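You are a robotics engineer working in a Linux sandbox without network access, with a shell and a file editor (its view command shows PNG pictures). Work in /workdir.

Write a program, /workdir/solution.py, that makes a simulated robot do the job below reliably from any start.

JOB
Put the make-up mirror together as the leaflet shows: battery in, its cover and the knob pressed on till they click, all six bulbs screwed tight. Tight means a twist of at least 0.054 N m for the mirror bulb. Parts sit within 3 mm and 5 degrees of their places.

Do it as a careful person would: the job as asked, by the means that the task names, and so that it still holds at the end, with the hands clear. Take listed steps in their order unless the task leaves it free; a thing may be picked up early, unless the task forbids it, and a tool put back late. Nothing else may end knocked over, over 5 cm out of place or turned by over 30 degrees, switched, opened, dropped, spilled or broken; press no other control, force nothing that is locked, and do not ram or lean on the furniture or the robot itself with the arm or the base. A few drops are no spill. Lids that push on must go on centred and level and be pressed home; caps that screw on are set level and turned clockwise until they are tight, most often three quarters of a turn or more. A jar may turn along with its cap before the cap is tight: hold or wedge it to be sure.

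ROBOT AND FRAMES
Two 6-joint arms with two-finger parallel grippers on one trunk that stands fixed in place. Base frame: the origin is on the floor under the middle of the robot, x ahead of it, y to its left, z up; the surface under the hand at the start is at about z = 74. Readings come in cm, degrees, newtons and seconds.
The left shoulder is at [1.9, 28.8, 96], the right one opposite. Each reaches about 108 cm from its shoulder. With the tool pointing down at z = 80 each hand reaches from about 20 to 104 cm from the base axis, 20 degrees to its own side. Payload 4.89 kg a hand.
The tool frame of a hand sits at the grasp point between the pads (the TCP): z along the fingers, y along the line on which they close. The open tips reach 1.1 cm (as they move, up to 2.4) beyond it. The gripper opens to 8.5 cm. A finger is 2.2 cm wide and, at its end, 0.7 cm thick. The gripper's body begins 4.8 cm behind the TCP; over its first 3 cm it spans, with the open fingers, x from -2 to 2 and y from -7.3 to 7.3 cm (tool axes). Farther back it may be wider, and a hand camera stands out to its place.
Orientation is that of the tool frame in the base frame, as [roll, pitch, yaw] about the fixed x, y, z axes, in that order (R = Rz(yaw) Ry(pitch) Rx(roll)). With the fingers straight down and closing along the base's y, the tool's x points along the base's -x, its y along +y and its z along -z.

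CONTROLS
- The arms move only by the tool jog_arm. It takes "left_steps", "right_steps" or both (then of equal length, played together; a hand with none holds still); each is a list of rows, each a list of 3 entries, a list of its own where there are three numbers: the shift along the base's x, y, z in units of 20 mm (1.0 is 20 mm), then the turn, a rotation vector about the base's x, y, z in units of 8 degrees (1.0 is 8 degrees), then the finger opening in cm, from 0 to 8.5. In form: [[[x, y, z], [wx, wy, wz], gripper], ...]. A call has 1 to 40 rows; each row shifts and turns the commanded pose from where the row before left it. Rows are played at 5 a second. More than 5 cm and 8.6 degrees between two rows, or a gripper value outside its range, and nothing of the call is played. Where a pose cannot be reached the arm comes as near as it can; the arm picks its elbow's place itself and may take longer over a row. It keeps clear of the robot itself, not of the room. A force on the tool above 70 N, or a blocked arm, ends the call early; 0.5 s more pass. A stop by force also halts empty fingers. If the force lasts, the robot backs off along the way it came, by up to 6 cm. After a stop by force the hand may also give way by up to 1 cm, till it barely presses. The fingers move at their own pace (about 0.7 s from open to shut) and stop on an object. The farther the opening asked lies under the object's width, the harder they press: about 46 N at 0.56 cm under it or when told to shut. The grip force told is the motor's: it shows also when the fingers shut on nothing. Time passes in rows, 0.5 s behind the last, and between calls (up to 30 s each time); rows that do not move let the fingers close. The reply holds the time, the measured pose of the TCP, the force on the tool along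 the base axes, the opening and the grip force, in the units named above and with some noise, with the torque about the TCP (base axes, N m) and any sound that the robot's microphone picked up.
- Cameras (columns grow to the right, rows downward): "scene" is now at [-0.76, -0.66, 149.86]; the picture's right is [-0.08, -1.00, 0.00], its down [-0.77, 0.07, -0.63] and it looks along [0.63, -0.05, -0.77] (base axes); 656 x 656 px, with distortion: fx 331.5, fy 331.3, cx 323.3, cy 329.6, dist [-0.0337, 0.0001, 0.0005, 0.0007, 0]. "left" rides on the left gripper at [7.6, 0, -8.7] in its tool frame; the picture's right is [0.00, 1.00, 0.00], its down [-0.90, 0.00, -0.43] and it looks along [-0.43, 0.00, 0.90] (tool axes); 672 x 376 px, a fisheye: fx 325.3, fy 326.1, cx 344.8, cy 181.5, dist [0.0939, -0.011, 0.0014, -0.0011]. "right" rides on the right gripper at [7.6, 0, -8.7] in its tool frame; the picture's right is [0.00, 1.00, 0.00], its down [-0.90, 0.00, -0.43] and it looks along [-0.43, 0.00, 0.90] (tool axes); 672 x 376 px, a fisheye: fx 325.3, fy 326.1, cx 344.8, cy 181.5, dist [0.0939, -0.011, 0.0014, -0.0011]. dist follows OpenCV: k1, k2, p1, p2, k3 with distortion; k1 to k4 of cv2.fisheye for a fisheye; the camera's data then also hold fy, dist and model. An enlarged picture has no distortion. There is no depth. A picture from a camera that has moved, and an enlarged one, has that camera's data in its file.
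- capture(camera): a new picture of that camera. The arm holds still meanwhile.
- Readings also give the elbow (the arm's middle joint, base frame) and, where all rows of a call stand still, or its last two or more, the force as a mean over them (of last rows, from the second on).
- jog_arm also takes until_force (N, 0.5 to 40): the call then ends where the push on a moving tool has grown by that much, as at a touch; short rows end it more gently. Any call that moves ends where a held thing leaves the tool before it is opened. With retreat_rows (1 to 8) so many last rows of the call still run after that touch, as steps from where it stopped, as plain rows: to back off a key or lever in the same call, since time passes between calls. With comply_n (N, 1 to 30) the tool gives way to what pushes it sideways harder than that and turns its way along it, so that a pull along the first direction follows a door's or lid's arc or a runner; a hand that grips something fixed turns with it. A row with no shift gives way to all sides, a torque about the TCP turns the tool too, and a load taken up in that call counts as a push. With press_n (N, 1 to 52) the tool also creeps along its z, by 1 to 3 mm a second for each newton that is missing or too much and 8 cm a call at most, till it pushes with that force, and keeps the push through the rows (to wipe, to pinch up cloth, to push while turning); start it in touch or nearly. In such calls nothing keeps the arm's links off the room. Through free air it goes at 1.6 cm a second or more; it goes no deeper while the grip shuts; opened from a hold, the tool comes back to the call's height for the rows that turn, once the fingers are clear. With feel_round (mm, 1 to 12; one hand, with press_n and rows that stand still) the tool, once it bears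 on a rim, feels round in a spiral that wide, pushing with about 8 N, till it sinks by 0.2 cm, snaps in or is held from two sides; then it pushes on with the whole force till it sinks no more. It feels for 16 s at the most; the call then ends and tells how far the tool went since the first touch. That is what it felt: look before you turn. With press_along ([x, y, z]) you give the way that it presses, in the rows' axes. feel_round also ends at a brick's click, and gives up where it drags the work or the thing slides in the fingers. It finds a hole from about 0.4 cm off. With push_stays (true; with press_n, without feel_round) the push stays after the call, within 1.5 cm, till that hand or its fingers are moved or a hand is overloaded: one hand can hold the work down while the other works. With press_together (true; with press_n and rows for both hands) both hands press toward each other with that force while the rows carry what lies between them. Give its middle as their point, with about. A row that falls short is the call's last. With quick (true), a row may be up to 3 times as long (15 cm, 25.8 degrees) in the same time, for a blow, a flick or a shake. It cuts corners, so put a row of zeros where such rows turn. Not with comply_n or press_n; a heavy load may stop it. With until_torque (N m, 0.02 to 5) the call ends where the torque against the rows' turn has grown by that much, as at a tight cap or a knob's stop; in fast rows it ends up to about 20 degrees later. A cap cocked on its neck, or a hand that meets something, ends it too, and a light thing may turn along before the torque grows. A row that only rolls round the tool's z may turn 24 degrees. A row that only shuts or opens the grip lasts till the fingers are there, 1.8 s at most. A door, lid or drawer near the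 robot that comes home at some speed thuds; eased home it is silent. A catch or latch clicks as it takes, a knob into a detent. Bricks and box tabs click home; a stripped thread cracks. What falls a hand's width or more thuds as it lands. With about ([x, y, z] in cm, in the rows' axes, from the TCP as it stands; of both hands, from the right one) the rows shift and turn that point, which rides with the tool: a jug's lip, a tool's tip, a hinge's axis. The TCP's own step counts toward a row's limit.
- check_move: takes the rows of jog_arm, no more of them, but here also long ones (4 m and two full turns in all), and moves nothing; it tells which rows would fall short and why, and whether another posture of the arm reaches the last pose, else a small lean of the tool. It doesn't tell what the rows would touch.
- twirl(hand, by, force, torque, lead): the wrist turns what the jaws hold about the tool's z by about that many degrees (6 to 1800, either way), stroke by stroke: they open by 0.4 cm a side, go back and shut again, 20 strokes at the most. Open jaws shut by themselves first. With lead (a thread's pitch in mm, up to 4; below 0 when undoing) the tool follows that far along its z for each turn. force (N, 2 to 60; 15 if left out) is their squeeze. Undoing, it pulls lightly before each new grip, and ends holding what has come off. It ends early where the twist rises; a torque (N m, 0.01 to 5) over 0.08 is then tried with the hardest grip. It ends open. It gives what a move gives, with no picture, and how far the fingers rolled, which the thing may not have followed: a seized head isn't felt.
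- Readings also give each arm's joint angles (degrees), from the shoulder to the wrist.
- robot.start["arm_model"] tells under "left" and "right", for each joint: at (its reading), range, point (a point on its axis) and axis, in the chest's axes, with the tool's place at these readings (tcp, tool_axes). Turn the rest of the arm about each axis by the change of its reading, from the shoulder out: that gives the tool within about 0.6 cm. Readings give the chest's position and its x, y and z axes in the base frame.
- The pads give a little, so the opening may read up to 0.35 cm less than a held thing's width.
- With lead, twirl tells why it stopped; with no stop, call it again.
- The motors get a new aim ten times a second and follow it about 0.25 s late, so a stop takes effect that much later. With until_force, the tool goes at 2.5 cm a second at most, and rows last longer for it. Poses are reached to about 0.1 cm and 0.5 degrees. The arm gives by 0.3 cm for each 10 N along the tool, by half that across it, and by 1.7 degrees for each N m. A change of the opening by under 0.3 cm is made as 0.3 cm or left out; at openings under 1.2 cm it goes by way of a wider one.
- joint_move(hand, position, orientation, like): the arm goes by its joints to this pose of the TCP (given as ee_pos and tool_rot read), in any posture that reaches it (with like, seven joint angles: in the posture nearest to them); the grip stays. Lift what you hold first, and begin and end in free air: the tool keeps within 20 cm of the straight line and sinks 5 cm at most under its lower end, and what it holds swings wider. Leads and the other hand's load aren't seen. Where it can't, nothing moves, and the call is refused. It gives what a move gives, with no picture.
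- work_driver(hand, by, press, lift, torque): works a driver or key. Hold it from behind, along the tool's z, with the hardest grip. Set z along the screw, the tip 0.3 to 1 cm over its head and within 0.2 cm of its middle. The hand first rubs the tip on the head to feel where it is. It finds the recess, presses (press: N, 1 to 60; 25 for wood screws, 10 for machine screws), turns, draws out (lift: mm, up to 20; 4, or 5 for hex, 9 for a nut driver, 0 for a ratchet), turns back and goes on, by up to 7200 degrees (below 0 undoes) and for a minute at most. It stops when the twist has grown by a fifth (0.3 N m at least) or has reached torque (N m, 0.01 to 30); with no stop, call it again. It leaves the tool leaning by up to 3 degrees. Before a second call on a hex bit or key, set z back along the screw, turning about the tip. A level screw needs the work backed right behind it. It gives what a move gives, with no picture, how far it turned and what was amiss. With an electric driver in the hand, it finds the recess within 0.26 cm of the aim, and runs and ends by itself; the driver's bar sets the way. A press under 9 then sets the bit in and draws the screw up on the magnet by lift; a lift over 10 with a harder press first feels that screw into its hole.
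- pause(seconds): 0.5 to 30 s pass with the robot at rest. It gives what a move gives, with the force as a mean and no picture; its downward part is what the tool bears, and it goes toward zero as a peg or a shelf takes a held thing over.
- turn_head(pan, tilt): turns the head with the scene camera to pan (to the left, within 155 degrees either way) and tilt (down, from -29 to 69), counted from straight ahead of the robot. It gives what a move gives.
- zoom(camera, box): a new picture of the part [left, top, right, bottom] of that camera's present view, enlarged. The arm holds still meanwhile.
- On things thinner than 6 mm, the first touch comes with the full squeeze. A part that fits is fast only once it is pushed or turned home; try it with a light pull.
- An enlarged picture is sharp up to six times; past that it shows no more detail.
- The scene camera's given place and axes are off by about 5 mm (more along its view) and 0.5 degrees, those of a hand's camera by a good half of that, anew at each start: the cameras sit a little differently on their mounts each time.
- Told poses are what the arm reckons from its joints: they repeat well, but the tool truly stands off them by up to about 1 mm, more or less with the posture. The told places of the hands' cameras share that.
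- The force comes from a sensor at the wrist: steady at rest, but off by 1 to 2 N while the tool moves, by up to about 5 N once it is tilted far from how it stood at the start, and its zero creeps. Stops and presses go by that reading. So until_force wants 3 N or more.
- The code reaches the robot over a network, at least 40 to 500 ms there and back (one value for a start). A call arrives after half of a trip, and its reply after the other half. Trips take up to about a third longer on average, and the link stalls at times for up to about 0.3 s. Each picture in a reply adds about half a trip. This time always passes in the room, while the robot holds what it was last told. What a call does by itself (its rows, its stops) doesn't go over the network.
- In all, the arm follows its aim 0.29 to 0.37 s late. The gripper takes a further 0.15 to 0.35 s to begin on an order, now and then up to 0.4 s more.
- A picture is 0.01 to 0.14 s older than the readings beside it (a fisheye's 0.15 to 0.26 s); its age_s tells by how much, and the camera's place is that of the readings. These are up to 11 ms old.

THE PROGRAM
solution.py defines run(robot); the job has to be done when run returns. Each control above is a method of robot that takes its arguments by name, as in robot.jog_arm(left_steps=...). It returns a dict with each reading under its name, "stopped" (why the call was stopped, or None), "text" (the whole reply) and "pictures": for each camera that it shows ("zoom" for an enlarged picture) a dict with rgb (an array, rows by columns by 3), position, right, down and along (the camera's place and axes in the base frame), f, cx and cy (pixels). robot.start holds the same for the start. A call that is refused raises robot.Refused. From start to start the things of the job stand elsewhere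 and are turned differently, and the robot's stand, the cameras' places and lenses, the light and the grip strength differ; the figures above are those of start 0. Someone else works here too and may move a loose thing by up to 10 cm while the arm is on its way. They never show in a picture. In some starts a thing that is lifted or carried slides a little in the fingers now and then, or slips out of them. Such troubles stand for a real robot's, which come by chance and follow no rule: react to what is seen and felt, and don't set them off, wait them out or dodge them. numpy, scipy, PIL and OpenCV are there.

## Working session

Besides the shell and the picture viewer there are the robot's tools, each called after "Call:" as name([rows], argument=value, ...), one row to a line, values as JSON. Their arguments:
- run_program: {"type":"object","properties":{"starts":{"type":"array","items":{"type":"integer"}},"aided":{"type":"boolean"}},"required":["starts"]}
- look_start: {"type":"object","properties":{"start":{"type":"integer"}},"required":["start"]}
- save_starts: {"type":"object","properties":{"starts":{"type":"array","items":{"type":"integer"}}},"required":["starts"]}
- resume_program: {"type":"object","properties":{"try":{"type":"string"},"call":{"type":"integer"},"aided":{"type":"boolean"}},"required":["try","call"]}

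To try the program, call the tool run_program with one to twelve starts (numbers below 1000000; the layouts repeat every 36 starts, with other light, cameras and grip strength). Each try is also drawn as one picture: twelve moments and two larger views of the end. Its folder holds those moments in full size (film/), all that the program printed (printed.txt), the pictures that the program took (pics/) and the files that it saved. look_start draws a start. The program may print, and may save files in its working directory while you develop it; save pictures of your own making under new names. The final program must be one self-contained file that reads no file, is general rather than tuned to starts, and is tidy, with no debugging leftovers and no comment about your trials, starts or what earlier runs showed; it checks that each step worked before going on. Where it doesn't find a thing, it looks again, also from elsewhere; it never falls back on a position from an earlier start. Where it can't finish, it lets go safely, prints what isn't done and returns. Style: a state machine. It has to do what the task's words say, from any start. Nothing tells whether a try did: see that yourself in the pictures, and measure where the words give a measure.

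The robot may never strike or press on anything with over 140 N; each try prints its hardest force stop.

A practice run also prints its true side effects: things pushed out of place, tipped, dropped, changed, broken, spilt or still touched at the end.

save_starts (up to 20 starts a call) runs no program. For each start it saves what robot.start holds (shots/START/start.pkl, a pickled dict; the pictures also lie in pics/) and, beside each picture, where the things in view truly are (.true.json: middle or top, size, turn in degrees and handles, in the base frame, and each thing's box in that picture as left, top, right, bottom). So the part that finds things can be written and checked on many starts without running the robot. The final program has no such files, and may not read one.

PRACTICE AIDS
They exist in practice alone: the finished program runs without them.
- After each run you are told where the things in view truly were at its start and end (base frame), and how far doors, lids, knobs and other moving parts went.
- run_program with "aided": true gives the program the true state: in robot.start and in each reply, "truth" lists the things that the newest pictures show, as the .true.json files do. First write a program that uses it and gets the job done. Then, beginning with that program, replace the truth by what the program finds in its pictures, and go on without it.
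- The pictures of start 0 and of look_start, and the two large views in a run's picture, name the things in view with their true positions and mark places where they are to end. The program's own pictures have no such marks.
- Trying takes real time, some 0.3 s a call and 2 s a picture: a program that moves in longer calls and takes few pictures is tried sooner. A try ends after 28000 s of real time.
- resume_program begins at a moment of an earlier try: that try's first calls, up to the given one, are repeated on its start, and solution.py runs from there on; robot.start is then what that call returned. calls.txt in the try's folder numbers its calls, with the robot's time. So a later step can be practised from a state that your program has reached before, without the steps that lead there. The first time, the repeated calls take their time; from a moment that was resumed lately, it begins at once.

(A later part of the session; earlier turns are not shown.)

```bash
cd /workdir; cat dev/src/b_kit.py dev/src/c_plan.py
```

```text
# ---------------------------------------------------------------- the kit
# Board: origin on its top under the foot, x to the right, y to the back.
# Foot: origin in the middle of its top face.  Frame: origin in the middle of its body, z out of the glass.
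# Bulb: origin in the middle of the globe, z away from the thread.  Other parts: origin in their middle.

TABLE_Z, BOARD_Z = 74.0, 74.8
FOOT_HEIGHT = 1.6
BOARD_MIDDLE, BOARD_SIZE = np.array([-1.0, -4.0]), np.array([72.0, 32.0])
RINGS = [(x, y) for y in (6.6, -2.0) for x in (15.4, 23.0, 30.6)]
RING_HEIGHT = 1.45
SOCKETS = [(x, y) for y in (-7.8, 0.0, 7.8) for x in (-7.75, 7.75)]
SOCKET_MOUTH = 2.1
BULB_TIP, BULB_COLLAR = 3.65, 2.45
SIZE = {'battery': (6.2, 3.2, 2.0), 'cover': (7.7, 4.7, 2.5), 'knob': (2.6, 2.6, 1.7)}
FOOT_ON_BOARD = shift(0, 0, FOOT_HEIGHT)
FRAME_IN_CRADLE = shift(-24.5, -1.0, 3.3)
SEAT = {'battery': shift(-4, -3, 1.0), 'cover': shift(-4, -3, 1.25), 'knob': shift(6, -3, 1.15),
        'frame': shift(0, 3.5, 18.5) @ turn(X, 90)}
LEAFLET_FACE = shift(0, -9.65, 0) @ turn(X, 72)

BLOCKS = {
    'board': [block((*BOARD_MIDDLE, -5), (*BOARD_SIZE, 10)), block((0, 0, -10.8), (400, 400, 20)),
              block((0, 70, 60), (400, 44, 200)), block((-90, 40, 60), (50, 140, 200)),
              block((-24.5, -1, 1.6), (23, 22, 3.2))]
    + [block((-24.5 + x, -13.1, 1.6), (1.6, 1.2, 3.2)) for x in (-5.3, 5.3)]
    + [block((x, y, 0), (2.5, 2.5, 2 * RING_HEIGHT + 0.3), 0.9) for x, y in RINGS],
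    'foot': [block((0, 0, -0.8), (20, 13.5, 1.6), 0.6), block((0, 3.5, 1.8), (5.3, 2.9, 3.6)),
             block((-4, -3, 0.4), (7, 3.9, 0.8)), block((6, -3, 0.5), (0.6, 0.6, 1.0))],
    'frame': [block((0, 0, 0), (20, 23, 1.8), 0.3), block((0, -15, 0), (4, 7, 1.6))]
    + [block((x, y, 1.3), (2.4, 2.4, 1.6), 0.8) for x, y in SOCKETS],
    'leaflet': placed(LEAFLET_FACE, [block((0, 14, -2), (42.6, 28.4, 4.2))])
    + [block((0, 4.3, 13.2), (42.6, 11, 26.5))],
    'battery': [block((0, 0, 0), SIZE['battery'], 0.2)],
    'cover': [block((0, 0, 0), SIZE['cover'], 0.2)],
    'knob': [block((0, 0, 0), SIZE['knob'], 0.7)],
    'bulb': [block((0, 0, 0), (3.4, 3.4, 4.2), 1.7), block((0, 0, -2.0), (1.9, 1.9, 1.9), 0.95),
             block((0, 0, -3.0), (1.3, 1.3, 1.3), 0.65)],
}
# Ways of turning a part that leave it the same.
SAME = {'battery': [turn(Z, a) for a in (0, 180)], 'cover': [turn(Z, a) for a in (0, 180)],
        'knob': [turn(Z, a) for a in range(0, 360, 20)], 'bulb': [turn(Z, a) for a in range(0, 360, 15)],
        'frame': [np.eye(4)], 'foot': [np.eye(4)]}


@dataclass(eq=False)
class Thing:
    kind: str
    pose: np.ndarray
    place: object = None    # None while loose, else 'seat', ('ring', index) or ('socket', index)
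    fast: bool = False
    failures: int = 0


@dataclass
class Grasp:
    tool: np.ndarray        # the tool's pose in the part's frame
    width: float
    dislike: float


def pinch(point, down, across, tilt, width, beyond, dislike):
    """Pads closing along `across` on `point`, the tips `beyond` it, the fingers tilted off `down`."""
    tool = pose_of(point, down, np.cross(across, down)) @ turn(Y, tilt)
    return Grasp(tool @ shift(0, 0, beyond - tip_reach(width)), width, dislike)


def flat_grasps(kind, tips_above_bottom, sides):
    """Grasps from above that leave the part's lower rim free."""
    grasps = []
    for (across, width, dislike), tilt, higher in product(sides, (0, -12, 12, -25, 25), (0, 0.35)):
        lowest = tips_above_bottom + higher - SIZE[kind][2] / 2
        point = (0, 0, lowest + 1.1 * abs(np.sin(np.radians(tilt))))
        grasps.append(pinch(point, -Z, across, tilt, width, 0, dislike + abs(tilt) / 30 + 2 * higher))
    return grasps


def lying_bulb_grasps(bulb):
    """Grasps of the globe from above; those slanting toward the thread can stand the bulb up."""
    side = unit(np.cross(bulb[2, :3], Z))
    grasps = []
    for slant, lean, beyond in product((40, 32, 48, 56, 64, 90, 115), (0, -15, 15, -30, 30), (1.0, 0.65)):
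        across = turn(Z, lean)[:3, :3] @ side
        dislike = abs(slant - 42) / 40 + abs(lean) / 30 + (1 - beyond)
        grasps.append(pinch((0, 0, 0), -Z, across, -slant, 3.4, beyond, dislike))
        if slant > 50:
            grasps.append(pinch((0, 0, 0), -Z, -across, slant, 3.4, beyond, dislike + 2))
    return grasps


def grasps_for(thing):
    ways = lambda axis, width, dislike: [(axis, width, dislike), (-axis, width, dislike)]
    if thing.kind == 'battery':
        return flat_grasps('battery', 1.05, ways(Y, 3.2, 0) + ways(X, 6.2, 1))
    if thing.kind == 'cover':
        return flat_grasps('cover', 1.05, ways(Y, 4.7, 0))
    if thing.kind == 'knob':
        return flat_grasps('knob', 0.45, [(T[:3, 0], 2.6, 0) for T in SAME['knob']])
    if thing.kind == 'frame':
        return [pinch((0, -13.3, 0), -Z, X, -tilt, 4.0, beyond, abs(tilt - 15) / 20 + (1.4 - beyond))
                for tilt in (15, 20, 8, 0, -10, -20, -30) for beyond in (1.4, 0.6, 0.35)]
    if thing.kind == 'foot':
        return [pinch((0, 3.5, 1.8), -Z, way * X, tilt, 5.3, 0.6, abs(tilt) / 30)
                for way in (1, -1) for tilt in (0, -15, 15)]
    if thing.pose[2, 2] > 0.9:
        return [Grasp(T @ AXIAL_GRASP, 3.4, 0) for T in SAME['bulb']]
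    return lying_bulb_grasps(thing.pose)


AXIAL_GRASP = pinch((0, 0, 0), -Z, Y, 0, 3.4, 2.0, 0).tool


# ---------------------------------------------------------------- choosing arm, grasp and posture

JAW_PLAY = 1.5          # how much wider than a part the jaws open
LOOK_BACK = 5.5         # how far behind a grasp the hand stops to look
LIFT = 2.5
FRAME_DROPS = (0.3, 0.9, 1.5)   # heights over its seat at which the frame may be let go


@dataclass
class Goal:
    """Where a part is to go: its pose when let go, and how far above that it is lined up."""
    pose: np.ndarray
    place: object = None
    hover: float = 2.0
    dislike: float = 0.0


@dataclass
class Transfer:
    hand: str
    park: np.ndarray
    grasp: Grasp
    pick_sign: float
    goal: Goal
    put_sign: float
    cost: float


@dataclass
class Screwing:
    hand: str
    park: np.ndarray
    sign: float
    rolls: tuple        # the range of the last joint in which the hand is clear
    room: float


def opening_for(grasp):
    return min(grasp.width + JAW_PLAY, 8.5)


def pick_stations(tools):
    return np.stack([tools, tools @ shift(0, 0, -2.5), tools @ shift(0, 0, -LOOK_BACK)], 1)


def put_stations(tools, hover):
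    raised = tools.copy()
    raised[:, 2, 3] += hover
    return np.stack([tools, raised, tools @ shift(0, 0, -3.5)], 1)


def socket_pose(frame, index):
    """Pose of a bulb whose tip just reaches the socket's mouth."""
    return frame @ shift(*SOCKETS[index], SOCKET_MOUTH + BULB_TIP)


class Scene:
    """What is known of the things on the table, and what the arms can do among them."""

    def __init__(self):
        self.things = []

    def every(self, kind):
        return [thing for thing in self.things if thing.kind == kind]

    def one(self, kind):
        return next(iter(self.every(kind)), None)

    def blocks(self, *without):
        return [b for thing in self.things if thing not in without for b in placed(thing.pose, BLOCKS[thing.kind])]

    def ring_pose(self, index):
        return self.one('board').pose @ shift(*RINGS[index], RING_HEIGHT + BULB_COLLAR)

    def free_rings(self):
        taken = [bulb.place for bulb in self.every('bulb')]
        return [i for i in range(len(RINGS)) if ('ring', i) not in taken
                and self.has_room('bulb', self.ring_pose(i), 0.2, self.one('board'))]

    def has_room(self, kind, pose, gap, *without):
        balls = balls_of(placed(pose, BLOCKS[kind]))
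        return (block_gaps(balls[:, :3], self.blocks(*without)) - balls[:, 3]).min() > gap

    def seat_goals(self, thing):
        seat = self.one('foot').pose @ SEAT[thing.kind]
        if thing.kind == 'frame':
            return [Goal(shift(0, 0, drop) @ seat, 'seat', 4.8 - drop, drop) for drop in FRAME_DROPS]
        return [Goal(seat @ T, 'seat', 2.6) for T in SAME[thing.kind]]

    def ring_goals(self, rings):
        return [Goal(self.ring_pose(i) @ T, ('ring', i), 2.2) for i in rings for T in SAME['bulb']]

    def postures(self, hand, park, blocks, opening, stations):
        """Best spare room, wrist sign and first joint angles for each sequence of tool poses."""
        space = Space(hand, blocks, park, opening)
        room, q = space.rate(stations, 1.0)
        sign = np.ones(len(room))
        rest = np.flatnonzero(room < 0)
        if len(rest):
            room[rest], q[rest] = space.rate(stations[rest], -1.0)
            sign[rest] = -1
        return room, sign, q[:, 0]

    def transfer(self, thing, goals, hands=HANDS, source=None, parks=PARKS[:1], grasps=None):
        """The best way for one hand to take a thing to one of the goals, or None."""
        if not goals:
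            return None
        source = thing.pose if source is None else source
        grasps = grasps or grasps_for(Thing(thing.kind, source))
        blocks = self.blocks(thing)
        best = None
        for park, hand, width in product(parks, hands, sorted({grasp.width for grasp in grasps})):
            if best and park is not best.park:
                break
            group = [grasp for grasp in grasps if grasp.width == width]
            opening = opening_for(group[0])
            tools = np.array([grasp.tool for grasp in group])
            room, sign, q = self.postures(hand, park, blocks, opening, pick_stations(source @ tools))
            cost = np.array([grasp.dislike for grasp in group]) + strain(room, sign, q)
            order = [i for i in np.argsort(cost) if room[i] >= 0]
            for first in range(0, len(order), 6):
                if best and best.cost < cost[order[first]] + 0.3:
                    break
                pairs = list(product(order[first:first + 6], goals))
                index = np.array([i for i, _ in pairs])
                puts = np.array([goal.pose for _, goal in pairs]) @ tools[index]
                stations = put_stations(puts, np.array([goal.hover for _, goal in pairs]))
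                put_room, put_sign, put_q = self.postures(hand, park, blocks, opening, stations)
                total = (cost[index] + strain(put_room, put_sign, put_q) + [goal.dislike for _, goal in pairs]
                         + np.nan_to_num(np.abs(put_q - q[index])) @ np.array([3, 3, 3, 2, 2, 1.5]) / 1000)
                k = int(np.argmin(total))
                if np.isfinite(total[k]) and (best is None or total[k] < best.cost):
                    best = Transfer(hand, park, group[index[k]], sign[index[k]], pairs[k][1], put_sign[k], total[k])
        return best

    def resting_places(self, thing):
        """Free level places on the board and the table, each with the part turned in several ways."""
        board = self.one('board').pose
        height, lying = {'bulb': (1.7, turn(X, 90)), 'frame': (0.9, np.eye(4))}.get(
            thing.kind, (SIZE.get(thing.kind, (0, 0, 0))[2] / 2, np.eye(4)))
        outline = balls_of(placed(lying, BLOCKS[thing.kind]))[:, :3]
        spots = [(x, y, 0) for x in range(-10, 31, 8) for y in (-14, -10.5)]
        spots += [(x, y, TABLE_Z - BOARD_Z) for x in (41, 48) for y in range(-12, 19, 7)]
        for (x, y, z), angle in product(spots, range(0, 360, 45)):
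            pose = shift(x, y, z + height) @ turn(Z, angle) @ lying
            points = moved(shift(x, y, 0) @ turn(Z, angle), outline)[:, :2]
            on_board = (np.abs(points - BOARD_MIDDLE) < BOARD_SIZE / 2 - 0.5).all()
            if (on_board if z == 0 else points[:, 0].min() > 36.5) and self.has_room(
                    thing.kind, board @ shift(0, 0, 1.0) @ pose, 0.5, thing):
                yield board @ pose

    def relay(self, thing, goals, hands=HANDS):
        """A transfer to a resting place from which one of the hands can take the thing to a goal."""
        places = sorted(self.resting_places(thing), key=lambda pose: distance(pose, thing.pose))
        grasps = grasps_for(thing)
        for first in range(0, len(places), 16):
            batch = [Goal(pose) for pose in places[first:first + 16]]
            if thing.kind == 'bulb':
                batch = [Goal(aligned_roll(goal.pose, thing.pose)) for goal in batch]
            while batch:
                step = self.transfer(thing, batch, grasps=grasps)
                if step is None:
                    break
                if self.transfer(thing, goals, hands, source=step.goal.pose):
                    return step
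                batch = [goal for goal in batch if goal is not step.goal]
        return None

    def screwing(self, frame, index, hands=HANDS, parks=PARKS):
        """The hand and posture with the most room to turn a bulb into a socket, or None."""
        rolls = np.arange(-165, 166, 15.0)
        bulb = socket_pose(frame, index)
        others = [thing for thing in self.every('bulb') if thing.place == ('socket', index)]
        blocks = self.blocks(self.one('frame'), *others) + placed(frame, BLOCKS['frame'])
        options = []
        for park, hand, sign in product(parks, hands, (-1.0, 1.0)):
            if options and options[-1].room > 1.5 and park is not options[-1].park:
                break
            tool = bulb @ AXIAL_GRASP
            now = backward(hand, tool, sign)[0, 5]
            if np.isnan(now):
                continue
            tools = np.array([tool @ turn(Z, SIDE[hand] * (roll - now)) for roll in rolls])
            stations = np.stack([tools @ shift(0, 0, z) for z in (-1.0, 1.2)], 1)
            room, _ = Space(hand, blocks, park, 3.4 + JAW_PLAY).rate(stations, sign)
            runs = [run for run in np.split(np.arange(len(rolls)), np.flatnonzero(np.diff(room >= 0)) + 1)
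                    if room[run[0]] >= 0 and len(run) >= 9]
            if runs:
                run = max(runs, key=len)
                options.append(Screwing(hand, park, sign, (rolls[run[0]], rolls[run[-1]]), len(run) / 12))
                options.sort(key=lambda option: option.room)
        return options[-1] if options else None


def aligned_roll(pose, bulb):
    """The pose of a lying bulb, rolled so that the same side stays on top as on `bulb`."""
    rolled = [np.degrees(np.arctan2(T[2, 1], T[2, 0])) for T in (pose, bulb)]
    return pose @ turn(Z, rolled[0] - rolled[1])


def strain(room, sign, q):
    """How little a posture is liked: for lack of room, a flipped wrist or a stretched elbow."""
    cost = 3 * np.clip(0.4 - room, 0, 0.4) + 0.3 * (sign < 0) + np.clip(40 - np.nan_to_num(q[:, 2]), 0, 40) / 30
    return np.where(room >= 0, cost, np.inf)
```

```bash
cd /workdir; cat dev/src/d_see.py dev/src/e_arms.py
```

```text
# ---------------------------------------------------------------- pictures and outlines

CAMERA_AXIS = unit([-0.43, 0, 0.903])
CAMERA = pose_of((7.6, 0, -8.7), CAMERA_AXIS, Y)     # the hand camera in the tool frame
CHANNELS = np.array([[1 / 3, 1 / 3, 1 / 3], [1.6, -1.6, 0], [0.8, 0.8, -1.6]], np.float32)


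class Solid:
    """A convex piece of a thing; its silhouette and its sharp edges show in pictures."""

    def __init__(self, points, creases=False, shown=True):
        hull = ConvexHull(points)
        self.planes = np.unique(hull.equations.round(5), axis=0)
        self.centre = hull.points.mean(0)
        self.radius = np.linalg.norm(hull.points - self.centre, axis=1).max()
        face, corner = np.nonzero((hull.neighbors > np.arange(len(hull.neighbors))[:, None]) & shown)
        self.ends = hull.points[np.stack([hull.simplices[face, (corner + k) % 3] for k in (1, 2)], 1)]
        self.normals = hull.equations[np.stack([face, hull.neighbors[face, corner]], 1), :3]
        self.sharp = ((self.normals[:, 0] * self.normals[:, 1]).sum(1) < 0.5) & creases

    def edges_seen_from(self, eye):
        facing = np.einsum('efk,ek->ef', self.normals, eye - self.ends[:, 0]) > 0
        return self.ends[(facing[:, 0] != facing[:, 1]) | (self.sharp & facing.any(1))]

    def hides(self, points, eye):
        sight = eye - points
        along = np.clip(((self.centre - points) * sight).sum(1) / (sight * sight).sum(1), 0, 1)
        hidden = np.linalg.norm(points + along[:, None] * sight - self.centre, axis=1) < self.radius
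        height = points[hidden] @ self.planes[:, :3].T + self.planes[:, 3] + 0.02
        slope = sight[hidden] @ self.planes[:, :3].T
        crossing = -height / np.where(np.abs(slope) < 1e-9, 1e-9, slope)
        hidden[hidden] = (np.where(slope < -1e-9, crossing, 0).max(1, initial=0)
                          < np.where(slope >= -1e-9, crossing, 1).min(1, initial=1))
        return hidden


class Marking:
    """A flat outline, running anticlockwise as seen from the side on which it shows."""

    def __init__(self, points):
        self.ends = np.stack([points, np.roll(points, -1, 0)], 1)
        self.normal = unit(np.cross(self.ends[:, 0], self.ends[:, 1]).sum(0))

    def edges_seen_from(self, eye):
        return self.ends if unit(eye - self.ends[0, 0]) @ self.normal > 0.15 else self.ends[:0]

    def hides(self, points, eye):
        return np.zeros(len(points), bool)


def circle(centre, radius, count=36):
    angle = np.linspace(0, 2 * np.pi, count, endpoint=False)
    return np.add(centre, radius * np.c_[np.cos(angle), np.sin(angle), 0 * angle])


def rectangle(centre, size, radius=0.0):
    corners = []
    for quarter, sign in enumerate([(1, 1), (-1, 1), (-1, -1), (1, -1)]):
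        angle = (quarter + np.linspace(0, 1, 9 if radius else 1)) * np.pi / 2
        flat = np.multiply(sign, np.divide(size, 2) - radius) + radius * np.c_[np.cos(angle), np.sin(angle)]
        corners.append(np.c_[flat, 0 * angle])
    return np.add(centre, np.vstack(corners))


def slab(centre, size, heights, radius=0.0, bevel=0.0, **options):
    """An upright prism between two heights, its corners and its edges rounded."""
    low, high = heights
    layers = [(z, bevel * (1 - np.cos(a))) for a in np.radians((0, 30, 60, 90) if bevel else (0,))
              for z in (low + bevel * (1 - np.sin(a)), high - bevel * (1 - np.sin(a)))]
    return Solid(np.vstack([rectangle((*centre, z), np.subtract(size, 2 * inset), max(radius - inset, 0))
                            for z, inset in layers]), **options)


def lathed(centre, profile, **options):
    return Solid(np.vstack([circle((*centre, z), radius) for radius, z in profile]), **options)


def ring_shape(index):
    return [lathed(RINGS[index], [(1.3, 0), (1.3, RING_HEIGHT)], creases=True),
            Marking(circle((*RINGS[index], RING_HEIGHT), 0.73))]


def socket_shape(index):
    return [lathed(SOCKETS[index], [(1.2, 0.9), (1.2, SOCKET_MOUTH - 0.1), (1.1, SOCKET_MOUTH)])]


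SHAPE = {
    'board': [Marking(rectangle((*BOARD_MIDDLE, 0), BOARD_SIZE - 1.0))]
    + [piece for i in range(len(RINGS)) for piece in ring_shape(i)],
    'foot': [slab((0, 0), (20, 13.5), (-1.6, 0), 2.5, 0.1), slab((-4, -3), (7.0, 3.9), (0, 0.8)),
             slab((0, 3.5), (5.3, 2.9), (0, 3.6)), Marking(circle((6, -3, 0.05), 0.9))],
    'frame': [slab((0, 0), (20, 23), (-0.9, 0.9), 1.5, 0.1), slab((0, -15), (4, 7), (-0.8, 0.8)),
              Marking(rectangle((0, 0, 0.95), (11.6, 20.6)))]
    + [piece for i in range(len(SOCKETS)) for piece in socket_shape(i)],
    'leaflet': [Solid(moved(LEAFLET_FACE, np.vstack([rectangle((0, 13.9, z), (42, 27.8)) for z in (0, -0.2)])))],
    'battery': [slab((0, 0), SIZE['battery'][:2], (-1.0, 1.0), 0.2, 0.2)],
    'cover': [slab((0, 0), SIZE['cover'][:2], (-1.25, 1.25), 0.3, 0.25)],
    'knob': [lathed((0, 0), [(1.3, -0.85), (1.3, 0.7), (1.15, 0.85)])],
    'bulb': [lathed((0, 0), [(1.7 * np.cos(a), 2.1 * np.sin(a)) for a in np.radians(np.linspace(-84, 84, 22))]),
             lathed((0, 0), [(0.95, -BULB_COLLAR), (0.95, -1.5)]),
             lathed((0, 0), [(0.45, -BULB_TIP), (0.63, 0.2 - BULB_TIP), (0.63, -BULB_COLLAR)])],
}


def finger_shape(opening):
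    tip, pad = tip_reach(opening), opening / 2
    plate = list(product((-1.2, 1.2), (pad - 0.08, pad + 0.9), (tip + 0.1, tip - 3.9)))
    linkage = [(way * x, y, z) for way in (1, -1) for x, y, z in (
        (0.9, pad + 0.7, tip - 0.4), (0.9, pad + 1.4, tip - 0.5), (2.1, pad + 0.2, tip - 3.3),
        (2.1, pad + 2.0, tip - 2.8), (1.2, pad + 3.4, tip - 3.6), (2.1, 0.3, -6.0), (2.1, 7.0, -7.5))]
    return [Solid(np.multiply(points, (1, way, 1)), shown=False) for points in (plate, linkage) for way in (1, -1)]


class View:
    """A picture of a hand camera with all that is needed to measure in it."""

    def __init__(self, picture, hand, tool, opening, mount_error):
        self.picture, self.hand, self.tool = picture, hand, tool
        self.rgb = picture['rgb'].astype(np.float32)
        self.told = np.eye(4)
        self.told[:3] = np.c_[picture['right'], picture['down'], picture['along'], picture['position']]
        self.fingers = [(tool, finger_shape(opening))]
        self.focal = float(picture['f'])
        self.channels = self.rgb @ CHANNELS.T
        self.fields = {}
        self.correct(mount_error)

    def correct(self, mount_error):
        self.camera = self.tool @ mount_error @ inverse(self.tool) @ self.told
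        self.eye = self.camera[:3, 3]

    def project(self, points):
        local = (np.asarray(points, float) - self.eye) @ self.camera[:3, :3]
        radius = np.maximum(np.hypot(local[..., 0], local[..., 1]), 1e-9)
        if self.picture.get('model') == 'fisheye':
            angle = np.minimum(np.arctan2(radius, local[..., 2]), 1.5)
            scale = angle * np.polyval([*self.picture['dist'][::-1], 1], angle ** 2) / radius
        else:
            scale = 1 / np.maximum(local[..., 2], 1e-3)
        focal = (self.focal, self.picture.get('fy', self.focal))
        return local[..., :2] * scale[..., None] * focal + (self.picture['cx'], self.picture['cy'])

    def holds(self, pixels, margin=3):
        return ((pixels > margin) & (pixels < np.array(self.rgb.shape[1::-1]) - 1 - margin)).all(-1)

    def sees(self, points, blockers=()):
        """Which points lie in the picture with neither the fingers nor a blocker (pose, shape) before them."""
        seen = self.holds(self.project(points))
        for pose, shape in [*self.fingers, *blockers]:
            local, eye = moved(inverse(pose), points), moved(inverse(pose), self.eye)
            for piece in shape:
                seen[seen] = ~piece.hides(local[seen], eye)
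        return seen

    def pixels_per_cm(self, point):
        return self.focal / np.linalg.norm(point - self.eye, axis=-1)

    def field(self, blur):
        """Edge directions as vectors of doubled angle, about one long on a clean edge and short on texture."""
        blur = round(max(blur, 0.7) * 2) / 2
        if blur not in self.fields:
            smooth = cv2.GaussianBlur(self.channels, (0, 0), max(0.5 * blur, 0.8))
            dx, dy = (cv2.Sobel(smooth, cv2.CV_32F, *order, scale=1 / 8) for order in ((1, 0), (0, 1)))
            tensor = np.dstack([(dx * dx - dy * dy).sum(2), 2 * (dx * dy).sum(2), (dx * dx + dy * dy).sum(2)])
            tensor = cv2.GaussianBlur(tensor, (0, 0), 0.6 * blur)
            faint = 0.07 * (smooth[..., 0] + 25) / max(blur, 1.5)
            self.fields[blur] = tensor[..., :2] / (tensor[..., 2] + faint ** 2)[..., None]
        return self.fields[blur]


def sample(image, pixels):
    """Values of an image at pixel positions given as a two-dimensional array."""
    pixels = np.clip(pixels, -100, 3000).astype(np.float32)
    return cv2.remap(image, pixels[..., 0], pixels[..., 1], cv2.INTER_LINEAR, borderMode=cv2.BORDER_CONSTANT)


class Outline:
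    """Points along the edges that a shape shows in a view, with the edges' normals in the picture."""

    def __init__(self, view, shape, pose, blockers=(), count=260):
        self.view = view
        eye = moved(inverse(pose), view.eye)
        edges = [piece.edges_seen_from(eye) for piece in shape]
        owner = np.repeat(np.arange(len(shape)), [len(e) for e in edges])
        edges = np.concatenate(edges)
        cuts = (np.linalg.norm(edges[:, 1] - edges[:, 0], axis=1) / 1.5).astype(int) + 1
        part = np.arange(cuts.sum()) - np.repeat(np.cumsum(cuts) - cuts, cuts)
        along = np.repeat((edges[:, 1] - edges[:, 0]) / cuts[:, None], cuts, 0)
        ends, owner = np.repeat(edges[:, 0], cuts, 0) + (part + 1)[:, None] * along, np.repeat(owner, cuts)
        sight = ends - along / 2 - eye
        length = np.cumsum(np.linalg.norm(np.cross(along, sight), axis=1) / (sight * sight).sum(1)
                           * view.holds(view.project(moved(pose, ends - along / 2)), -20))
        spacing = max(length[-1] / count, 1.5 / view.focal) if len(length) else 1
        marks = np.arange(spacing / 2, length[-1], spacing) if len(length) else np.zeros(0)
        index = np.searchsorted(length, marks)
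        share = (length[index] - marks) / np.diff(length, prepend=0)[index]
        points = ends[index] - share[:, None] * along[index]
        seen = view.sees(moved(pose, points), blockers)
        for number, piece in enumerate(shape):
            others = seen & (owner[index] != number)
            seen[others] = ~piece.hides(points[others], eye)
        self.points, self.owner = points[seen], owner[index][seen]
        self.pixels = view.project(moved(pose, self.points))
        tangent = unit(view.project(moved(pose, self.points + 0.01 * unit(along[index][seen]))) - self.pixels)
        self.normals = tangent[:, ::-1] * (1, -1)
        self.scale = view.pixels_per_cm(moved(pose, self.points))

    def agreement(self, poses, blur):
        """For each pose, the sum of how well the points fall on edges of the right direction."""
        if not len(self.points):
            return np.zeros(len(poses))
        field = self.view.field(blur * np.median(self.scale))
        nx, ny = self.normals.T
        found = sample(field, self.view.project(moved(poses, self.points)))
        return (found[..., 0] * (nx * nx - ny * ny) + found[..., 1] * 2 * nx * ny).sum(1)

    def measure(self, reach):
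        """Looks across each point for the picture's edge: how far off it lies in pixels, and how clear it is."""
        if not len(self.points):
            return np.zeros(0), np.zeros(0)
        span = max(reach * np.median(self.scale), 2.5)
        pitch = max(span / 12, 0.5)
        offsets = np.arange(-int(span / pitch) - 2, int(span / pitch) + 3) * pitch
        across = self.pixels[:, None] + offsets[:, None] * self.normals[:, None]
        tangent = self.normals[:, None, ::-1] * (1, -1) * max(pitch, 1.0)
        profile = np.mean([sample(self.view.channels, across + k * tangent) for k in (-2, -1, 0, 1, 2)], 0)
        change = np.linalg.norm(profile[:, 3:] + profile[:, 2:-1] - profile[:, 1:-2] - profile[:, :-3], axis=2)
        change /= profile[..., 0].mean(1, keepdims=True) + 25
        offsets = offsets[1:-2] + pitch / 2
        peak = (change[:, 1:-1] >= change[:, :-2]) & (change[:, 1:-1] > change[:, 2:])
        merit = np.sqrt(change[:, 1:-1]) * peak * np.exp(-0.7 * (offsets[1:-1] / span) ** 2)
        best, row = merit.argmax(1) + 1, np.arange(len(change))
        before, top, after = (change[row, best + k] for k in (-1, 0, 1))
        fraction = np.clip(0.5 * (before - after) / np.minimum(before - 2 * top + after, -1e-6), -0.5, 0.5)
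        clear = np.clip(top / (0.12 * min(pitch, 1.0)) - 0.4, 0, 1) * peak.any(1) * self.view.holds(across).all(1)
        return offsets[best] + fraction * pitch, clear


def rigid_fit(residuals, doubt, start):
    """One step of least squares on `residuals(values)`, each value tied to zero by its doubt."""
    free = np.flatnonzero(doubt > 0)
    now = residuals(start)
    slopes = np.stack([(residuals(start + 0.01 * np.eye(len(start))[i]) - now) / 0.01 for i in free], 1)
    prior = np.diag(1 / doubt[free] ** 2)
    values = start.copy()
    values[free] -= np.linalg.solve(slopes.T @ slopes + prior, slopes.T @ now + prior @ start[free])
    return values


def edge_terms(outline, reach):
    """Where the edges were found and how much each counts; stray edges count for little."""
    offset, clear = outline.measure(reach)
    tolerance = np.maximum(0.45 * reach * outline.scale, 1.2)
    weight = clear / (1 + (offset / tolerance) ** 2) ** 2
    noise = np.maximum(0.1 * outline.scale, 2.0)
    return outline.pixels + offset[:, None] * outline.normals, np.sqrt(weight) / noise


def fit(views, shape, guess, doubt, blockers=(), about=None, search=True):
    """Fits a shape to the edges in the views, and tells which share of its outline then lies on an edge.

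    `doubt` is how far the guess may be off along and about the axes of the frame `about`
    (by default the base axes at the guess); zero holds that freedom fixed.
    """
    doubt = np.array(doubt, float)
    about = shift(*guess[:3, 3]) if about is None else about
    held = inverse(about) @ guess

    def pose(values):
        return about @ motion(values) @ held

    def outlines(values, count):
        return [Outline(view, shape, pose(values), blockers, count) for view in views]

    values, spread = np.zeros(6), doubt.copy()
    rng = np.random.default_rng(0)
    for blur in doubt[:3].max() * np.array([0.4, 0.25, 0.15, 0.1]) if search else ():
        trials = np.vstack([values, values + rng.normal(size=(400, 6)) * spread])
        lines = outlines(values, 120)
        score = sum(line.agreement(pose(trials), blur) for line in lines)
        score = score / max(sum(len(line.points) for line in lines), 1)
        score -= 0.006 * ((trials / np.maximum(doubt, 1e-9)) ** 2).sum(1)
        best = trials[np.argsort(-score)[:12]]
        values, spread = best[0], np.maximum(1.2 * best.std(0), 0.35 * spread)
    for reach in (0.3, 0.2, 0.15, 0.1, 0.1):
        lines = outlines(values, 400)
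        terms = [edge_terms(line, reach) for line in lines]

        def residuals(trial):
            return np.concatenate([((line.view.project(moved(pose(trial), line.points)) - found)
                                    * line.normals).sum(1) * weight for line, (found, weight) in zip(lines, terms)])

        values = rigid_fit(residuals, doubt, values)
    lines = outlines(values, 400)
    points = sum(len(line.points) for line in lines)
    support = sum(line.agreement(pose(values)[None], 0.04)[0] for line in lines)
    return pose(values), support / (points + 10)


def mount_error(values):
    return shift(*CAMERA[:3, 3]) @ motion(values) @ shift(*-CAMERA[:3, 3])


def calibrate(views, things, blockers):
    """Finds how a hand camera sits on its mount from views of things that stand level and still."""
    def unpack(values):
        for view in views:
            view.correct(mount_error(values[:6]))
        return [stepped(thing.pose, step) for thing, step in zip(things, values[6:].reshape(-1, 6))]

    def others(thing):
        return [(other.pose, SHAPE[other.kind]) for other in blockers if other is not thing]

    doubt = np.array([0.35, 0.35, 0.35, 0.4, 0.4, 0.4] + [1, 1, 0, 0, 0, 2] * len(things))
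    values = np.zeros(len(doubt))
    unpack(values)
    pairs = list(product(views, range(len(things))))
    seen = [fit([view], SHAPE[things[i].kind], things[i].pose, (0.6, 0.6, 0.4, 0, 0, 1), others(things[i]))[0]
            for view, i in pairs]
    for reach in (0.12, 0.2, 0.12, 0.1):
        lines = [Outline(view, SHAPE[things[i].kind], pose, others(things[i]), 600)
                 for (view, i), pose in zip(pairs, seen)]
        terms = [edge_terms(line, reach) for line in lines]

        def residuals(trial):
            poses = unpack(trial)
            return np.concatenate([((view.project(moved(poses[i], line.points)) - found) * line.normals).sum(1)
                                   * weight for (view, i), line, (found, weight) in zip(pairs, lines, terms)])

        values = rigid_fit(residuals, doubt, rigid_fit(residuals, doubt, values))
        poses = unpack(values)
        seen = [poses[i] for _, i in pairs]
    support = sum(line.agreement(pose[None], 0.04)[0] for line, pose in zip(lines, seen))
    return mount_error(values[:6]), poses, support / (sum(len(line.points) for line in lines) + 10)


# ---------------------------------------------------------------- driving the robot

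class Setback(Exception):
    """A step did not go as planned; the job looks again and goes on from what it finds."""


class Arms:
    """Moves, grips and pictures, with the robot's latest readings."""

    def __init__(self, robot):
        self.robot, self.now = robot, robot.start
        self.jaws = {hand: min(float(self.now[hand + '_opening']), 8.5) for hand in HANDS}
        self.mount_error = {hand: np.eye(4) for hand in HANDS}
        self.heard = ''

    def call(self, control, **arguments):
        try:
            reply = getattr(self.robot, control)(**arguments)
        except self.robot.Refused as refusal:
            raise Setback(f'{control} was refused: {refusal}') from refusal
        if 'left_ee_pos' in reply:
            self.now = reply
        self.heard += ''.join(line for line in reply['text'].splitlines() if 'heard' in line)
        return reply

    def tool(self, hand):
        T = shift(*self.now[hand + '_ee_pos'])
        T[:3, :3] = Rotation.from_euler('xyz', self.now[hand + '_tool_rot'], degrees=True).as_matrix()
        return T

    def joints(self, hand):
        return np.delete(np.array(self.now[hand + '_joint angles'], float), 2)

    def opening(self, hand):
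        return float(self.now[hand + '_opening'])

    def force(self, hand):
        return np.array(self.now[hand + '_ft_force'], float)

    def twist(self, hand):
        """Torque at the wrist about the tool's own axis."""
        return float(self.tool(hand)[:3, 2] @ self.now[hand + '_wrist_torque'])

    def play(self, hand, steps, rest=0, **options):
        """Plays steps (shift in cm, turn in degrees) and some still rows; tells why it stopped, if it did."""
        steps = np.vstack([np.reshape(steps, (-1, 6)), np.zeros((rest, 6))])
        rows = [[(step[:3] / 2).tolist(), (step[3:] / 8).tolist(), self.jaws[hand]] for step in steps]
        for first in range(0, len(rows), 40):
            stopped = self.call('jog_arm', **{hand + '_steps': rows[first:first + 40]}, **options)['stopped']
            if stopped:
                return stopped
        return None

    def line(self, hand, target, pace=2.0, rest=0, **options):
        """Goes straight to a pose, `pace` cm a row."""
        step = step_between(self.tool(hand), target)
        rows = int(max(np.linalg.norm(step[:3]) / pace, np.linalg.norm(step[3:]) / 7.0)) + 1
        return self.play(hand, [step / rows] * rows, rest, **options)

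    def settle(self, hand, target, tolerance=0.05):
        """Goes to a pose in free air and takes out what error remains."""
        for _ in range(4):
            step = step_between(self.tool(hand), target)
            if np.linalg.norm(step[:3]) < tolerance and np.linalg.norm(step[3:]) < 0.6:
                return
            if np.linalg.norm(step[:3]) < 0.3 and np.linalg.norm(step[3:]) < 1.5:
                stopped = self.play(hand, step * [0.8, 0.8, 0.8, 0.5, 0.5, 0.5], 1)
            else:
                stopped = self.line(hand, target, 1.2, 1)
            if stopped:
                raise Setback(f'the {hand} hand was stopped: {stopped}')

    def follow(self, hand, route, pace=1.0):
        """Follows straight lines between joint angles."""
        dense = np.vstack([np.linspace(a, b, int(np.abs(b - a).max() * 3) + 2) for a, b in zip(route, route[1:])])
        poses = forward(hand, dense)[0]
        steps = step_between(poses[:-1], poses[1:])
        effort = np.r_[0, np.cumsum(np.maximum(np.linalg.norm(steps[:, :3], axis=1) / 4.0,
                                               np.linalg.norm(steps[:, 3:], axis=1) / 7.5) / pace)]
        # The first and the last rows are shorter, to start and stop softly.
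        rows = int(effort[-1]) + 3
        length = np.minimum(np.minimum(np.arange(rows) + 1, rows - np.arange(rows)) / 3, 1)
        marks = np.searchsorted(effort, np.cumsum(length) / length.sum() * effort[-1] - 1e-9)
        poses = poses[np.minimum(marks, len(poses) - 1)]
        stopped = self.play(hand, step_between(np.concatenate([[self.tool(hand)], poses[:-1]]), poses), 1)
        if stopped:
            raise Setback(f'the {hand} hand was stopped on its way: {stopped}')

    def grip(self, hand, opening):
        self.jaws[hand] = float(opening)
        self.play(hand, [], 4)

    def picture(self, hand):
        return View(self.call('capture', camera=hand)['pictures'][hand], hand, self.tool(hand),
                    self.opening(hand), self.mount_error[hand])

    def enlarged(self, hand, box):
        return View(self.call('zoom', camera=hand, box=box)['pictures']['zoom'], hand, self.tool(hand),
                    self.opening(hand), self.mount_error[hand])
```

```bash
cd /workdir; cat dev/lib.py dev/truthscene.py dev/collect.py dev/shapefit.py dev/t_v3.py dev/t_v4.py dev/t_v2.py
```

```text
import sys,time,pickle,glob,os; sys.path.insert(0,'/workdir/dev')
for f in sorted(glob.glob('/workdir/dev/src/*.py'))+['/workdir/dev/truthscene.py']: exec(compile(open(f).read(),f,'exec'))
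from sh import tile,small
np.set_printoptions(precision=2,suppress=True,linewidth=200)
RUNS=sorted(glob.glob('/workdir/runs/009_*')+glob.glob('/workdir/runs/010_*'),key=lambda r:int(r.split('start')[1]))
def load(r):
    D=pickle.load(open(r+'/data.pkl','rb')); return D['log'],scene_from_truth(D['truth'])
def mk(p,err=np.eye(4)): return View(p,p['hand'],p['tool'],p['opening'],err)
def draw(view,items,k=2,blockers=(),crop=None,label=''):
    a=cv2.resize(view.picture['rgb'][:,:,::-1],None,fx=k,fy=k,interpolation=cv2.INTER_CUBIC); allp=[]
    a=(255*(a/255.)**.8).astype(np.uint8)
    for shape,pose in items:
        o=Outline(view,shape,pose,blockers,500); allp.append(o.pixels)
        for u in o.pixels: cv2.circle(a,tuple(int(round(v)) for v in (u+.5)*k-.5),1 if k>2 else 0,(0,0,255),-1)
    if crop:
        P=np.vstack(allp)*k
        if len(P):
            c=(P.min(0)+P.max(0))/2; x,y=np.clip(c-crop/2,0,np.maximum(np.array(a.shape[1::-1])-crop,0)).astype(int); a=a[y:y+crop,x:x+crop].copy()
        else: a=a[:crop,:crop].copy()
    cv2.putText(a,label,(4,16),0,.5,(0,255,255),1)
    return a
def scene_from_truth(T):
    sc=Scene(); by=lambda n:[t for t in T if t['name']==n]
    P=lambda t:shift(*t['centre'])@turn(Z,t['yaw'])
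    fr=by('mirror frame')[0]
    board=P(fr)@shift(24.5,4.5,-3.9) if not by('mirror foot') else P(by('mirror foot')[0])@shift(0,0,-2.6)
    sc.things+=[Thing('board',board),Thing('foot',board@FOOT_ON_BOARD),Thing('frame',board@FRAME_IN_CRADLE)]
    lf=by('mirror leaflet')
    sc.things.append(Thing('leaflet',P(lf[0])@shift(0,0,-13.3) if lf else board@shift(-2,26.5,-.8)))
    for n,k in (('mirror battery','battery'),('battery cover','cover'),('dimmer knob','knob')):
        for t in by(n):
            p=P(t)
            if t['tilt']>2:
                c=(inverse(board)@p)[:3,3]; d=np.abs(c[:2]-BOARD_MIDDLE)-BOARD_SIZE/2; i=np.argmax(d); o=np.zeros(3); o[i]=np.sign(c[i]-BOARD_MIDDLE[i]); o=board[:3,:3]@o
                p=stepped(p,np.r_[0,0,0,np.cross(Z,o)*t['tilt']])
            sc.things.append(Thing(k,p))
    for t in by('mirror bulb'):
        p=P(t)@turn(X,t['tilt'])@shift(0,0,.9); th=Thing('bulb',p)
        if t['tilt']<10: th.place=('ring',int(np.argmin([distance(sc.ring_pose(i),p) for i in range(6)])))
        sc.things.append(th)
    return sc
import pickle
class View:
    def __init__(s,p,hand,tool,opening,err): s.d=dict(p,hand=hand,tool=tool,opening=opening)
CAMERA=np.eye(4); CAMERA[:3,3]=[7.6,0,-8.7]; _a=unit([-.43,0,.903]); CAMERA[:3,:3]=np.c_[Y,np.cross(_a,Y),_a]
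def run(robot):
    A=Arms(robot); log=[]; truth=list(robot.start['truth'])
    def keep(v,tag):
        v.d['tag']=tag; v.d['truth']=A.now.get('truth'); log.append(v.d)
        for t in A.now.get('truth') or []:
            for u in list(truth):
                if u['name']==t['name'] and (t['name']!='mirror bulb' or np.linalg.norm(np.subtract(u['centre'],t['centre']))<2): truth.remove(u)
            truth.append(t)
    def go(hand,q,blocks,opening=8.5):
        r=Space(hand,blocks,A.joints(OTHER[hand]),opening).route(A.joints(hand),q)
        if r is None: print('no route'); return False
        A.follow(hand,r); e=np.abs(A.joints(hand)-q).max()
        if e>3: print('joint err',hand,A.joints(hand),q.round(1))
        return True
    try:
      for h in HANDS:
        T=A.tool(h); A.line(h,shift(0,0,max(0,110-T[2,3]))@T,4)
      for h in HANDS: go(h,PARKS[0],[block((90,0,52),(140,300,100))])
      for h in HANDS: keep(A.picture(h),'park')
      sc=scene_from_truth(truth); board=sc.one('board').pose
      def look(hand,tools,tag,box=None):
        room,sign,q=sc.postures(hand,PARKS[0],sc.blocks(),8.5,tools[:,None])
        cost=strain(room-1,sign,q)+np.nan_to_num(np.abs(q-A.joints(hand))).sum(1)/400+np.arange(len(q))*.02
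        k=np.argmin(cost)
        if not np.isfinite(cost[k]): return False
        go(hand,q[k],sc.blocks()); keep(A.picture(hand),tag)
        if box: keep(A.enlarged(hand,box),tag+' zoom')
        return True
      def cams(p,dist,els,azs):
        out=[]
        for el in els:
            for az in azs:
                R=board@turn(Z,az)@turn(X,180-(90-el)); C=np.eye(4); C[:3,:3]=R[:3,:3]; C[:3,3]=moved(board,p)-dist*R[:3,2]
                out.append(C@inverse(CAMERA))
        return np.array(out)
      h='left'
      look(h,cams((-12,0,0),42,(85,72,60),(0,180)),'kit')
      look(h,cams((5,-2,0),40,(85,72,60),(0,180)),'surveyL')
      look(h,cams((30,3,0),40,(85,72,60),(0,180)),'surveyR')
      for h in HANDS:
        for spot in ((0,-3),(8,-3),(15,-2),(23,-2),(30,-4)):
            T=board@shift(*spot,14)@turn(X,180)
            q=backward(h,T,1.0)[0]; qs=np.array([np.r_[q[:5],r] for r in (-120,0,120)])
            if not np.isnan(q).any() and within(qs,WORK_RANGE).all() and Space(h,sc.blocks(),PARKS[0],8.5).gaps(qs).min()>1:
                for q in qs: go(h,q,sc.blocks()); keep(A.picture(h),'cal')
                break
        else: print('no cal',h)
        if h=='right': look(h,cams((30,3,0),40,(85,72,60),(0,180,90,270)),'surveyR')
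        go(h,PARKS[0],sc.blocks())
      sc=scene_from_truth(truth); last=None
      for th in sc.things[2:3]+sc.things[4:]:
        goals=sc.ring_goals(sc.free_rings()) if th.kind=='bulb' else sc.seat_goals(th)
        t=sc.transfer(th,goals) or sc.relay(th,goals)
        if t is None: print('none',th.kind); continue
        if last and last!=t.hand: go(last,PARKS[0],sc.blocks())
        last=t.hand; A.jaws[last]=8.5
        T=th.pose@t.grasp.tool@shift(0,0,-LOOK_BACK)
        if go(t.hand,backward(t.hand,T,t.pick_sign)[0],sc.blocks(),8.5):
            keep(A.enlarged(t.hand,[205,60,485,340]),'pre '+th.kind); log[-1]['pose']=th.pose
    finally:
        pickle.dump(dict(log=log,truth=truth),open('data.pkl','wb')); print('clock',A.now['clock'],len(log))
from scipy.spatial import cKDTree
def dense(view,shape,pose):
    eye=moved(inverse(pose),view.eye); out=[]
    for p in shape:
        e=p.edges_seen_from(eye)
        if not len(e): out.append(None); continue
        pts=np.vstack([np.linspace(a,b,int(np.linalg.norm(b-a)/.06)+2) for a,b in e]); out.append(view.project(moved(pose,pts)))
    return out
def shapefit(build,p0,free,obs,rounds=3,reach=.15,posedoubt=None):
    p=dict(p0)
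    for it in range(rounds):
        sh=build(p); shs=[build({**p,k:p[k]+.03}) for k in free]; J=[];R=[]; st=[]
        for ob in obs:
            v,pose,bl=ob
            o=Outline(v,sh,pose,bl,500)
            if len(o.points)<10: continue
            f,w=edge_terms(o,reach)
            def res(s):
                D=dense(v,s,pose); r=np.zeros(len(f))
                for k,d in enumerate(D):
                    m=o.owner==k
                    if d is not None and m.any(): r[m]=((d[cKDTree(d).query(o.pixels[m])[1]]-f[m])*o.normals[m]).sum(1)
                return r*w
            r=res(sh); j=np.stack([(res(s)-r)/.03 for s in shs],1); st.append(np.median(np.abs(r/np.maximum(w,1e-6)/o.scale)[w>0]))
            if posedoubt is not None:
                d=np.array(posedoubt,float); fr=np.flatnonzero(d>0); base=v.project(moved(pose,o.points))
                K=np.stack([((v.project(moved(stepped(pose,.01*np.eye(6)[i]),o.points))-base)*o.normals).sum(1)*w/.01 for i in fr],1)
                H=np.linalg.inv(K.T@K+np.diag(1/d[fr]**2))@K.T; dl=np.zeros(6); dl[fr]=-H@r; ob[1]=stepped(pose,dl)
                r=r-K@(H@r); j=j-K@(H@j)
            J.append(j);R.append(r)
        J=np.vstack(J);R=np.concatenate(R); d=-np.linalg.solve(J.T@J+np.eye(len(free))*30,J.T@R)
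        for k,x in zip(free,d): p[k]+=x
    print('med res %.3f'%np.median(st),{k:round(float(p[k]),2) for k in free}); return p
exec(open('/workdir/dev/lib.py').read()); exec(open('/workdir/dev/shapefit.py').read())
C=pickle.load(open('/workdir/dev/cal.pkl','rb'))
obs={k:[] for k in ('foot','board','frame','leaflet','battery','cover','knob','bulb')}
for r in RUNS:
    L,sc=load(r)
    for p in L:
        M,P=C[r,p['hand']]; v=mk(p,M)
        bl=lambda th:[(t.pose,SHAPE[t.kind]) for t in sc.things if t is not th and t.kind!='board']
        if p['tag']=='cal' and p['hand']=='left':
            obs['foot'].append([v,P[0],bl(sc.one('foot'))]); obs['board'].append([v,P[0]@shift(0,0,-1.6),bl(None)])
        if p['tag']=='surveyR': obs['board'].append([v,P[0]@shift(0,0,-1.6),bl(None)])
        if p['tag'] in('pre frame','kit'): obs['frame'].append([v,fit([v],SHAPE['frame'],sc.one('frame').pose,(.3,.3,0,0,0,1))[0],[]])
        for k in ('battery','cover','knob','bulb'):
            if p['tag']=='pre '+k and (k=='bulb' or p['pose'][2,2]>.999):
                T,q=fit([v],SHAPE[k],p['pose'],(.3,.3,0,3*(k=='bulb'),3*(k=='bulb'),3*(k!='knob')))
                if q>.55: obs[k].append([v,T,[]])
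print({k:len(o) for k,o in obs.items()})
shapefit(lambda p:[slab((0,0),(p['w'],p['d']),(-1.6,0),p['r'],p['b']),slab((p['tx'],p['ty']),(p['tw'],p['td']),(0,p['th'])),slab((p['bx'],p['by']),(p['bw'],p['bd']),(0,p['bh'])),Marking(circle((p['sx'],p['sy'],.05),p['sr']))],
  P:=dict(w=20,d=13.5,r=2.5,b=.1,tx=-4,ty=-3,tw=7,td=3.9,th=.8,bx=0,by=3.5,bw=5.3,bd=2.9,bh=3.6,sx=6,sy=-3,sr=.9),list(P),obs['foot'],posedoubt=(.03,.03,.03,0,0,.1))
shapefit(lambda p:[Marking(rectangle((p['x'],p['y'],0),(p['w'],p['d'])))]+[q for y in (p['y0'],p['y1']) for x in (p['x0'],p['x1'],p['x2']) for q in (lathed((x,y),[(p['ro'],0),(p['ro'],p['h'])],creases=True),Marking(circle((x,y,p['h']),p['ri'])))],
  P:=dict(x=-1,y=-4,w=71,d=31,x0=15.4,x1=23,x2=30.6,y0=-2,y1=6.6,ro=1.3,h=1.45,ri=.73),list(P),obs['board'],posedoubt=(.02,.02,.02,0,0,.05))
shapefit(lambda p:[slab((0,0),(p['w'],p['h']),(p['z0'],p['z1']),p['r'],.1),slab((0,-11.5-p['sl']/2),(p['sw'],p['sl']),(p['s0'],p['s1'])),Marking(rectangle((0,p['gy'],p['z1']+.05),(p['gw'],p['gh'])))]+[lathed((x,y+p['oy']),[(p['sr'],.9),(p['sr'],p['sh']-.1),(p['sr']-.1,p['sh'])]) for x in(-p['sx'],p['sx']) for y in (-p['sy'],0,p['sy'])],
  P:=dict(w=20,h=23,z0=-.9,z1=.9,r=1.5,sl=7,sw=4,s0=-.8,s1=.8,gy=0,gw=11.6,gh=20.6,oy=0,sr=1.2,sh=2.1,sx=7.75,sy=7.8),list(P),obs['frame'],posedoubt=(.1,.1,.05,0,0,.3))
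for k,P in (('battery',dict(l=6.2,w=3.2,h=1.,r=.22,b=.15)),('cover',dict(l=7.7,w=4.7,h=1.25,r=.35,b=.2))):
    shapefit(lambda p:[slab((0,0),(p['l'],p['w']),(-SIZE[k][2]/2,p['h']),max(p['r'],p['b']),p['b'])],P,list(P),obs[k],posedoubt=(.2,.2,.02,0,0,2))
shapefit(lambda p:[lathed((0,0),[(p['r'],-.85),(p['r'],p['h']),(p['rt'],.85)])],P:=dict(r=1.3,h=.7,rt=1.15),list(P),obs['knob'],posedoubt=(.2,.2,.02,0,0,0))
shapefit(lambda p:[lathed((0,0),[(p['a']*np.cos(a),p['b']*np.sin(a)) for a in np.radians(np.linspace(-84,84,22))]),lathed((0,0),[(p['rc'],-p['c']),(p['rc'],-1.5)]),lathed((0,0),[(p['r0'],-p['t']),(p['r1'],p['ch']-p['t']),(p['r1'],-p['c'])])],
  P:=dict(a=1.7,b=2.1,rc=.95,c=2.45,t=3.65,r0=.45,r1=.63,ch=.2),list(P),obs['bulb'],posedoubt=(.2,.2,.05,1,1,2))
exec(open('/workdir/dev/lib.py').read())
C=pickle.load(open('/workdir/dev/cal.pkl','rb')); ims=[]; k=sys.argv[1]
for r in RUNS:
    L,sc=load(r)
    for p in L:
        if p['tag']=='pre '+k and len(ims)<int(sys.argv[2]):
            v=mk(p,C[r,p['hand']][0])
            T,q=fit([v],SHAPE[k],p['pose'],eval(sys.argv[3]))
            ims.append(draw(v,[(SHAPE[k],T)],float(sys.argv[4]),crop=int(sys.argv[5]),label='%s %.2f %s'%(r.split('start')[1],q,step_between(p['pose'],T)[:3])))
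tile(ims,int(sys.argv[6]))
exec(open('/workdir/dev/lib.py').read())
out={}
for r in RUNS:
    L,sc=load(r)
    for h in HANDS:
        V=[mk(p) for p in L if p['tag']=='cal' and p['hand']==h]
        if not V: print('none'); continue
        t0=time.time(); th=[sc.one('foot'),sc.one('board')]
        M,P,q=calibrate(V,th,sc.things[1:3]+sc.things[4:])
        m=step_between(CAMERA,M@CAMERA); out[r,h]=(M,P)
        print(r[-7:],h[0],m,'foot',step_between(th[0].pose,P[0])[[0,1,5]],'board-foot',step_between(np.eye(4),inverse(P[0])@P[1])[[0,1,5]],'%.2f %.1fs'%(q,time.time()-t0))
pickle.dump(out,open('/workdir/dev/cal.pkl','wb'))
```

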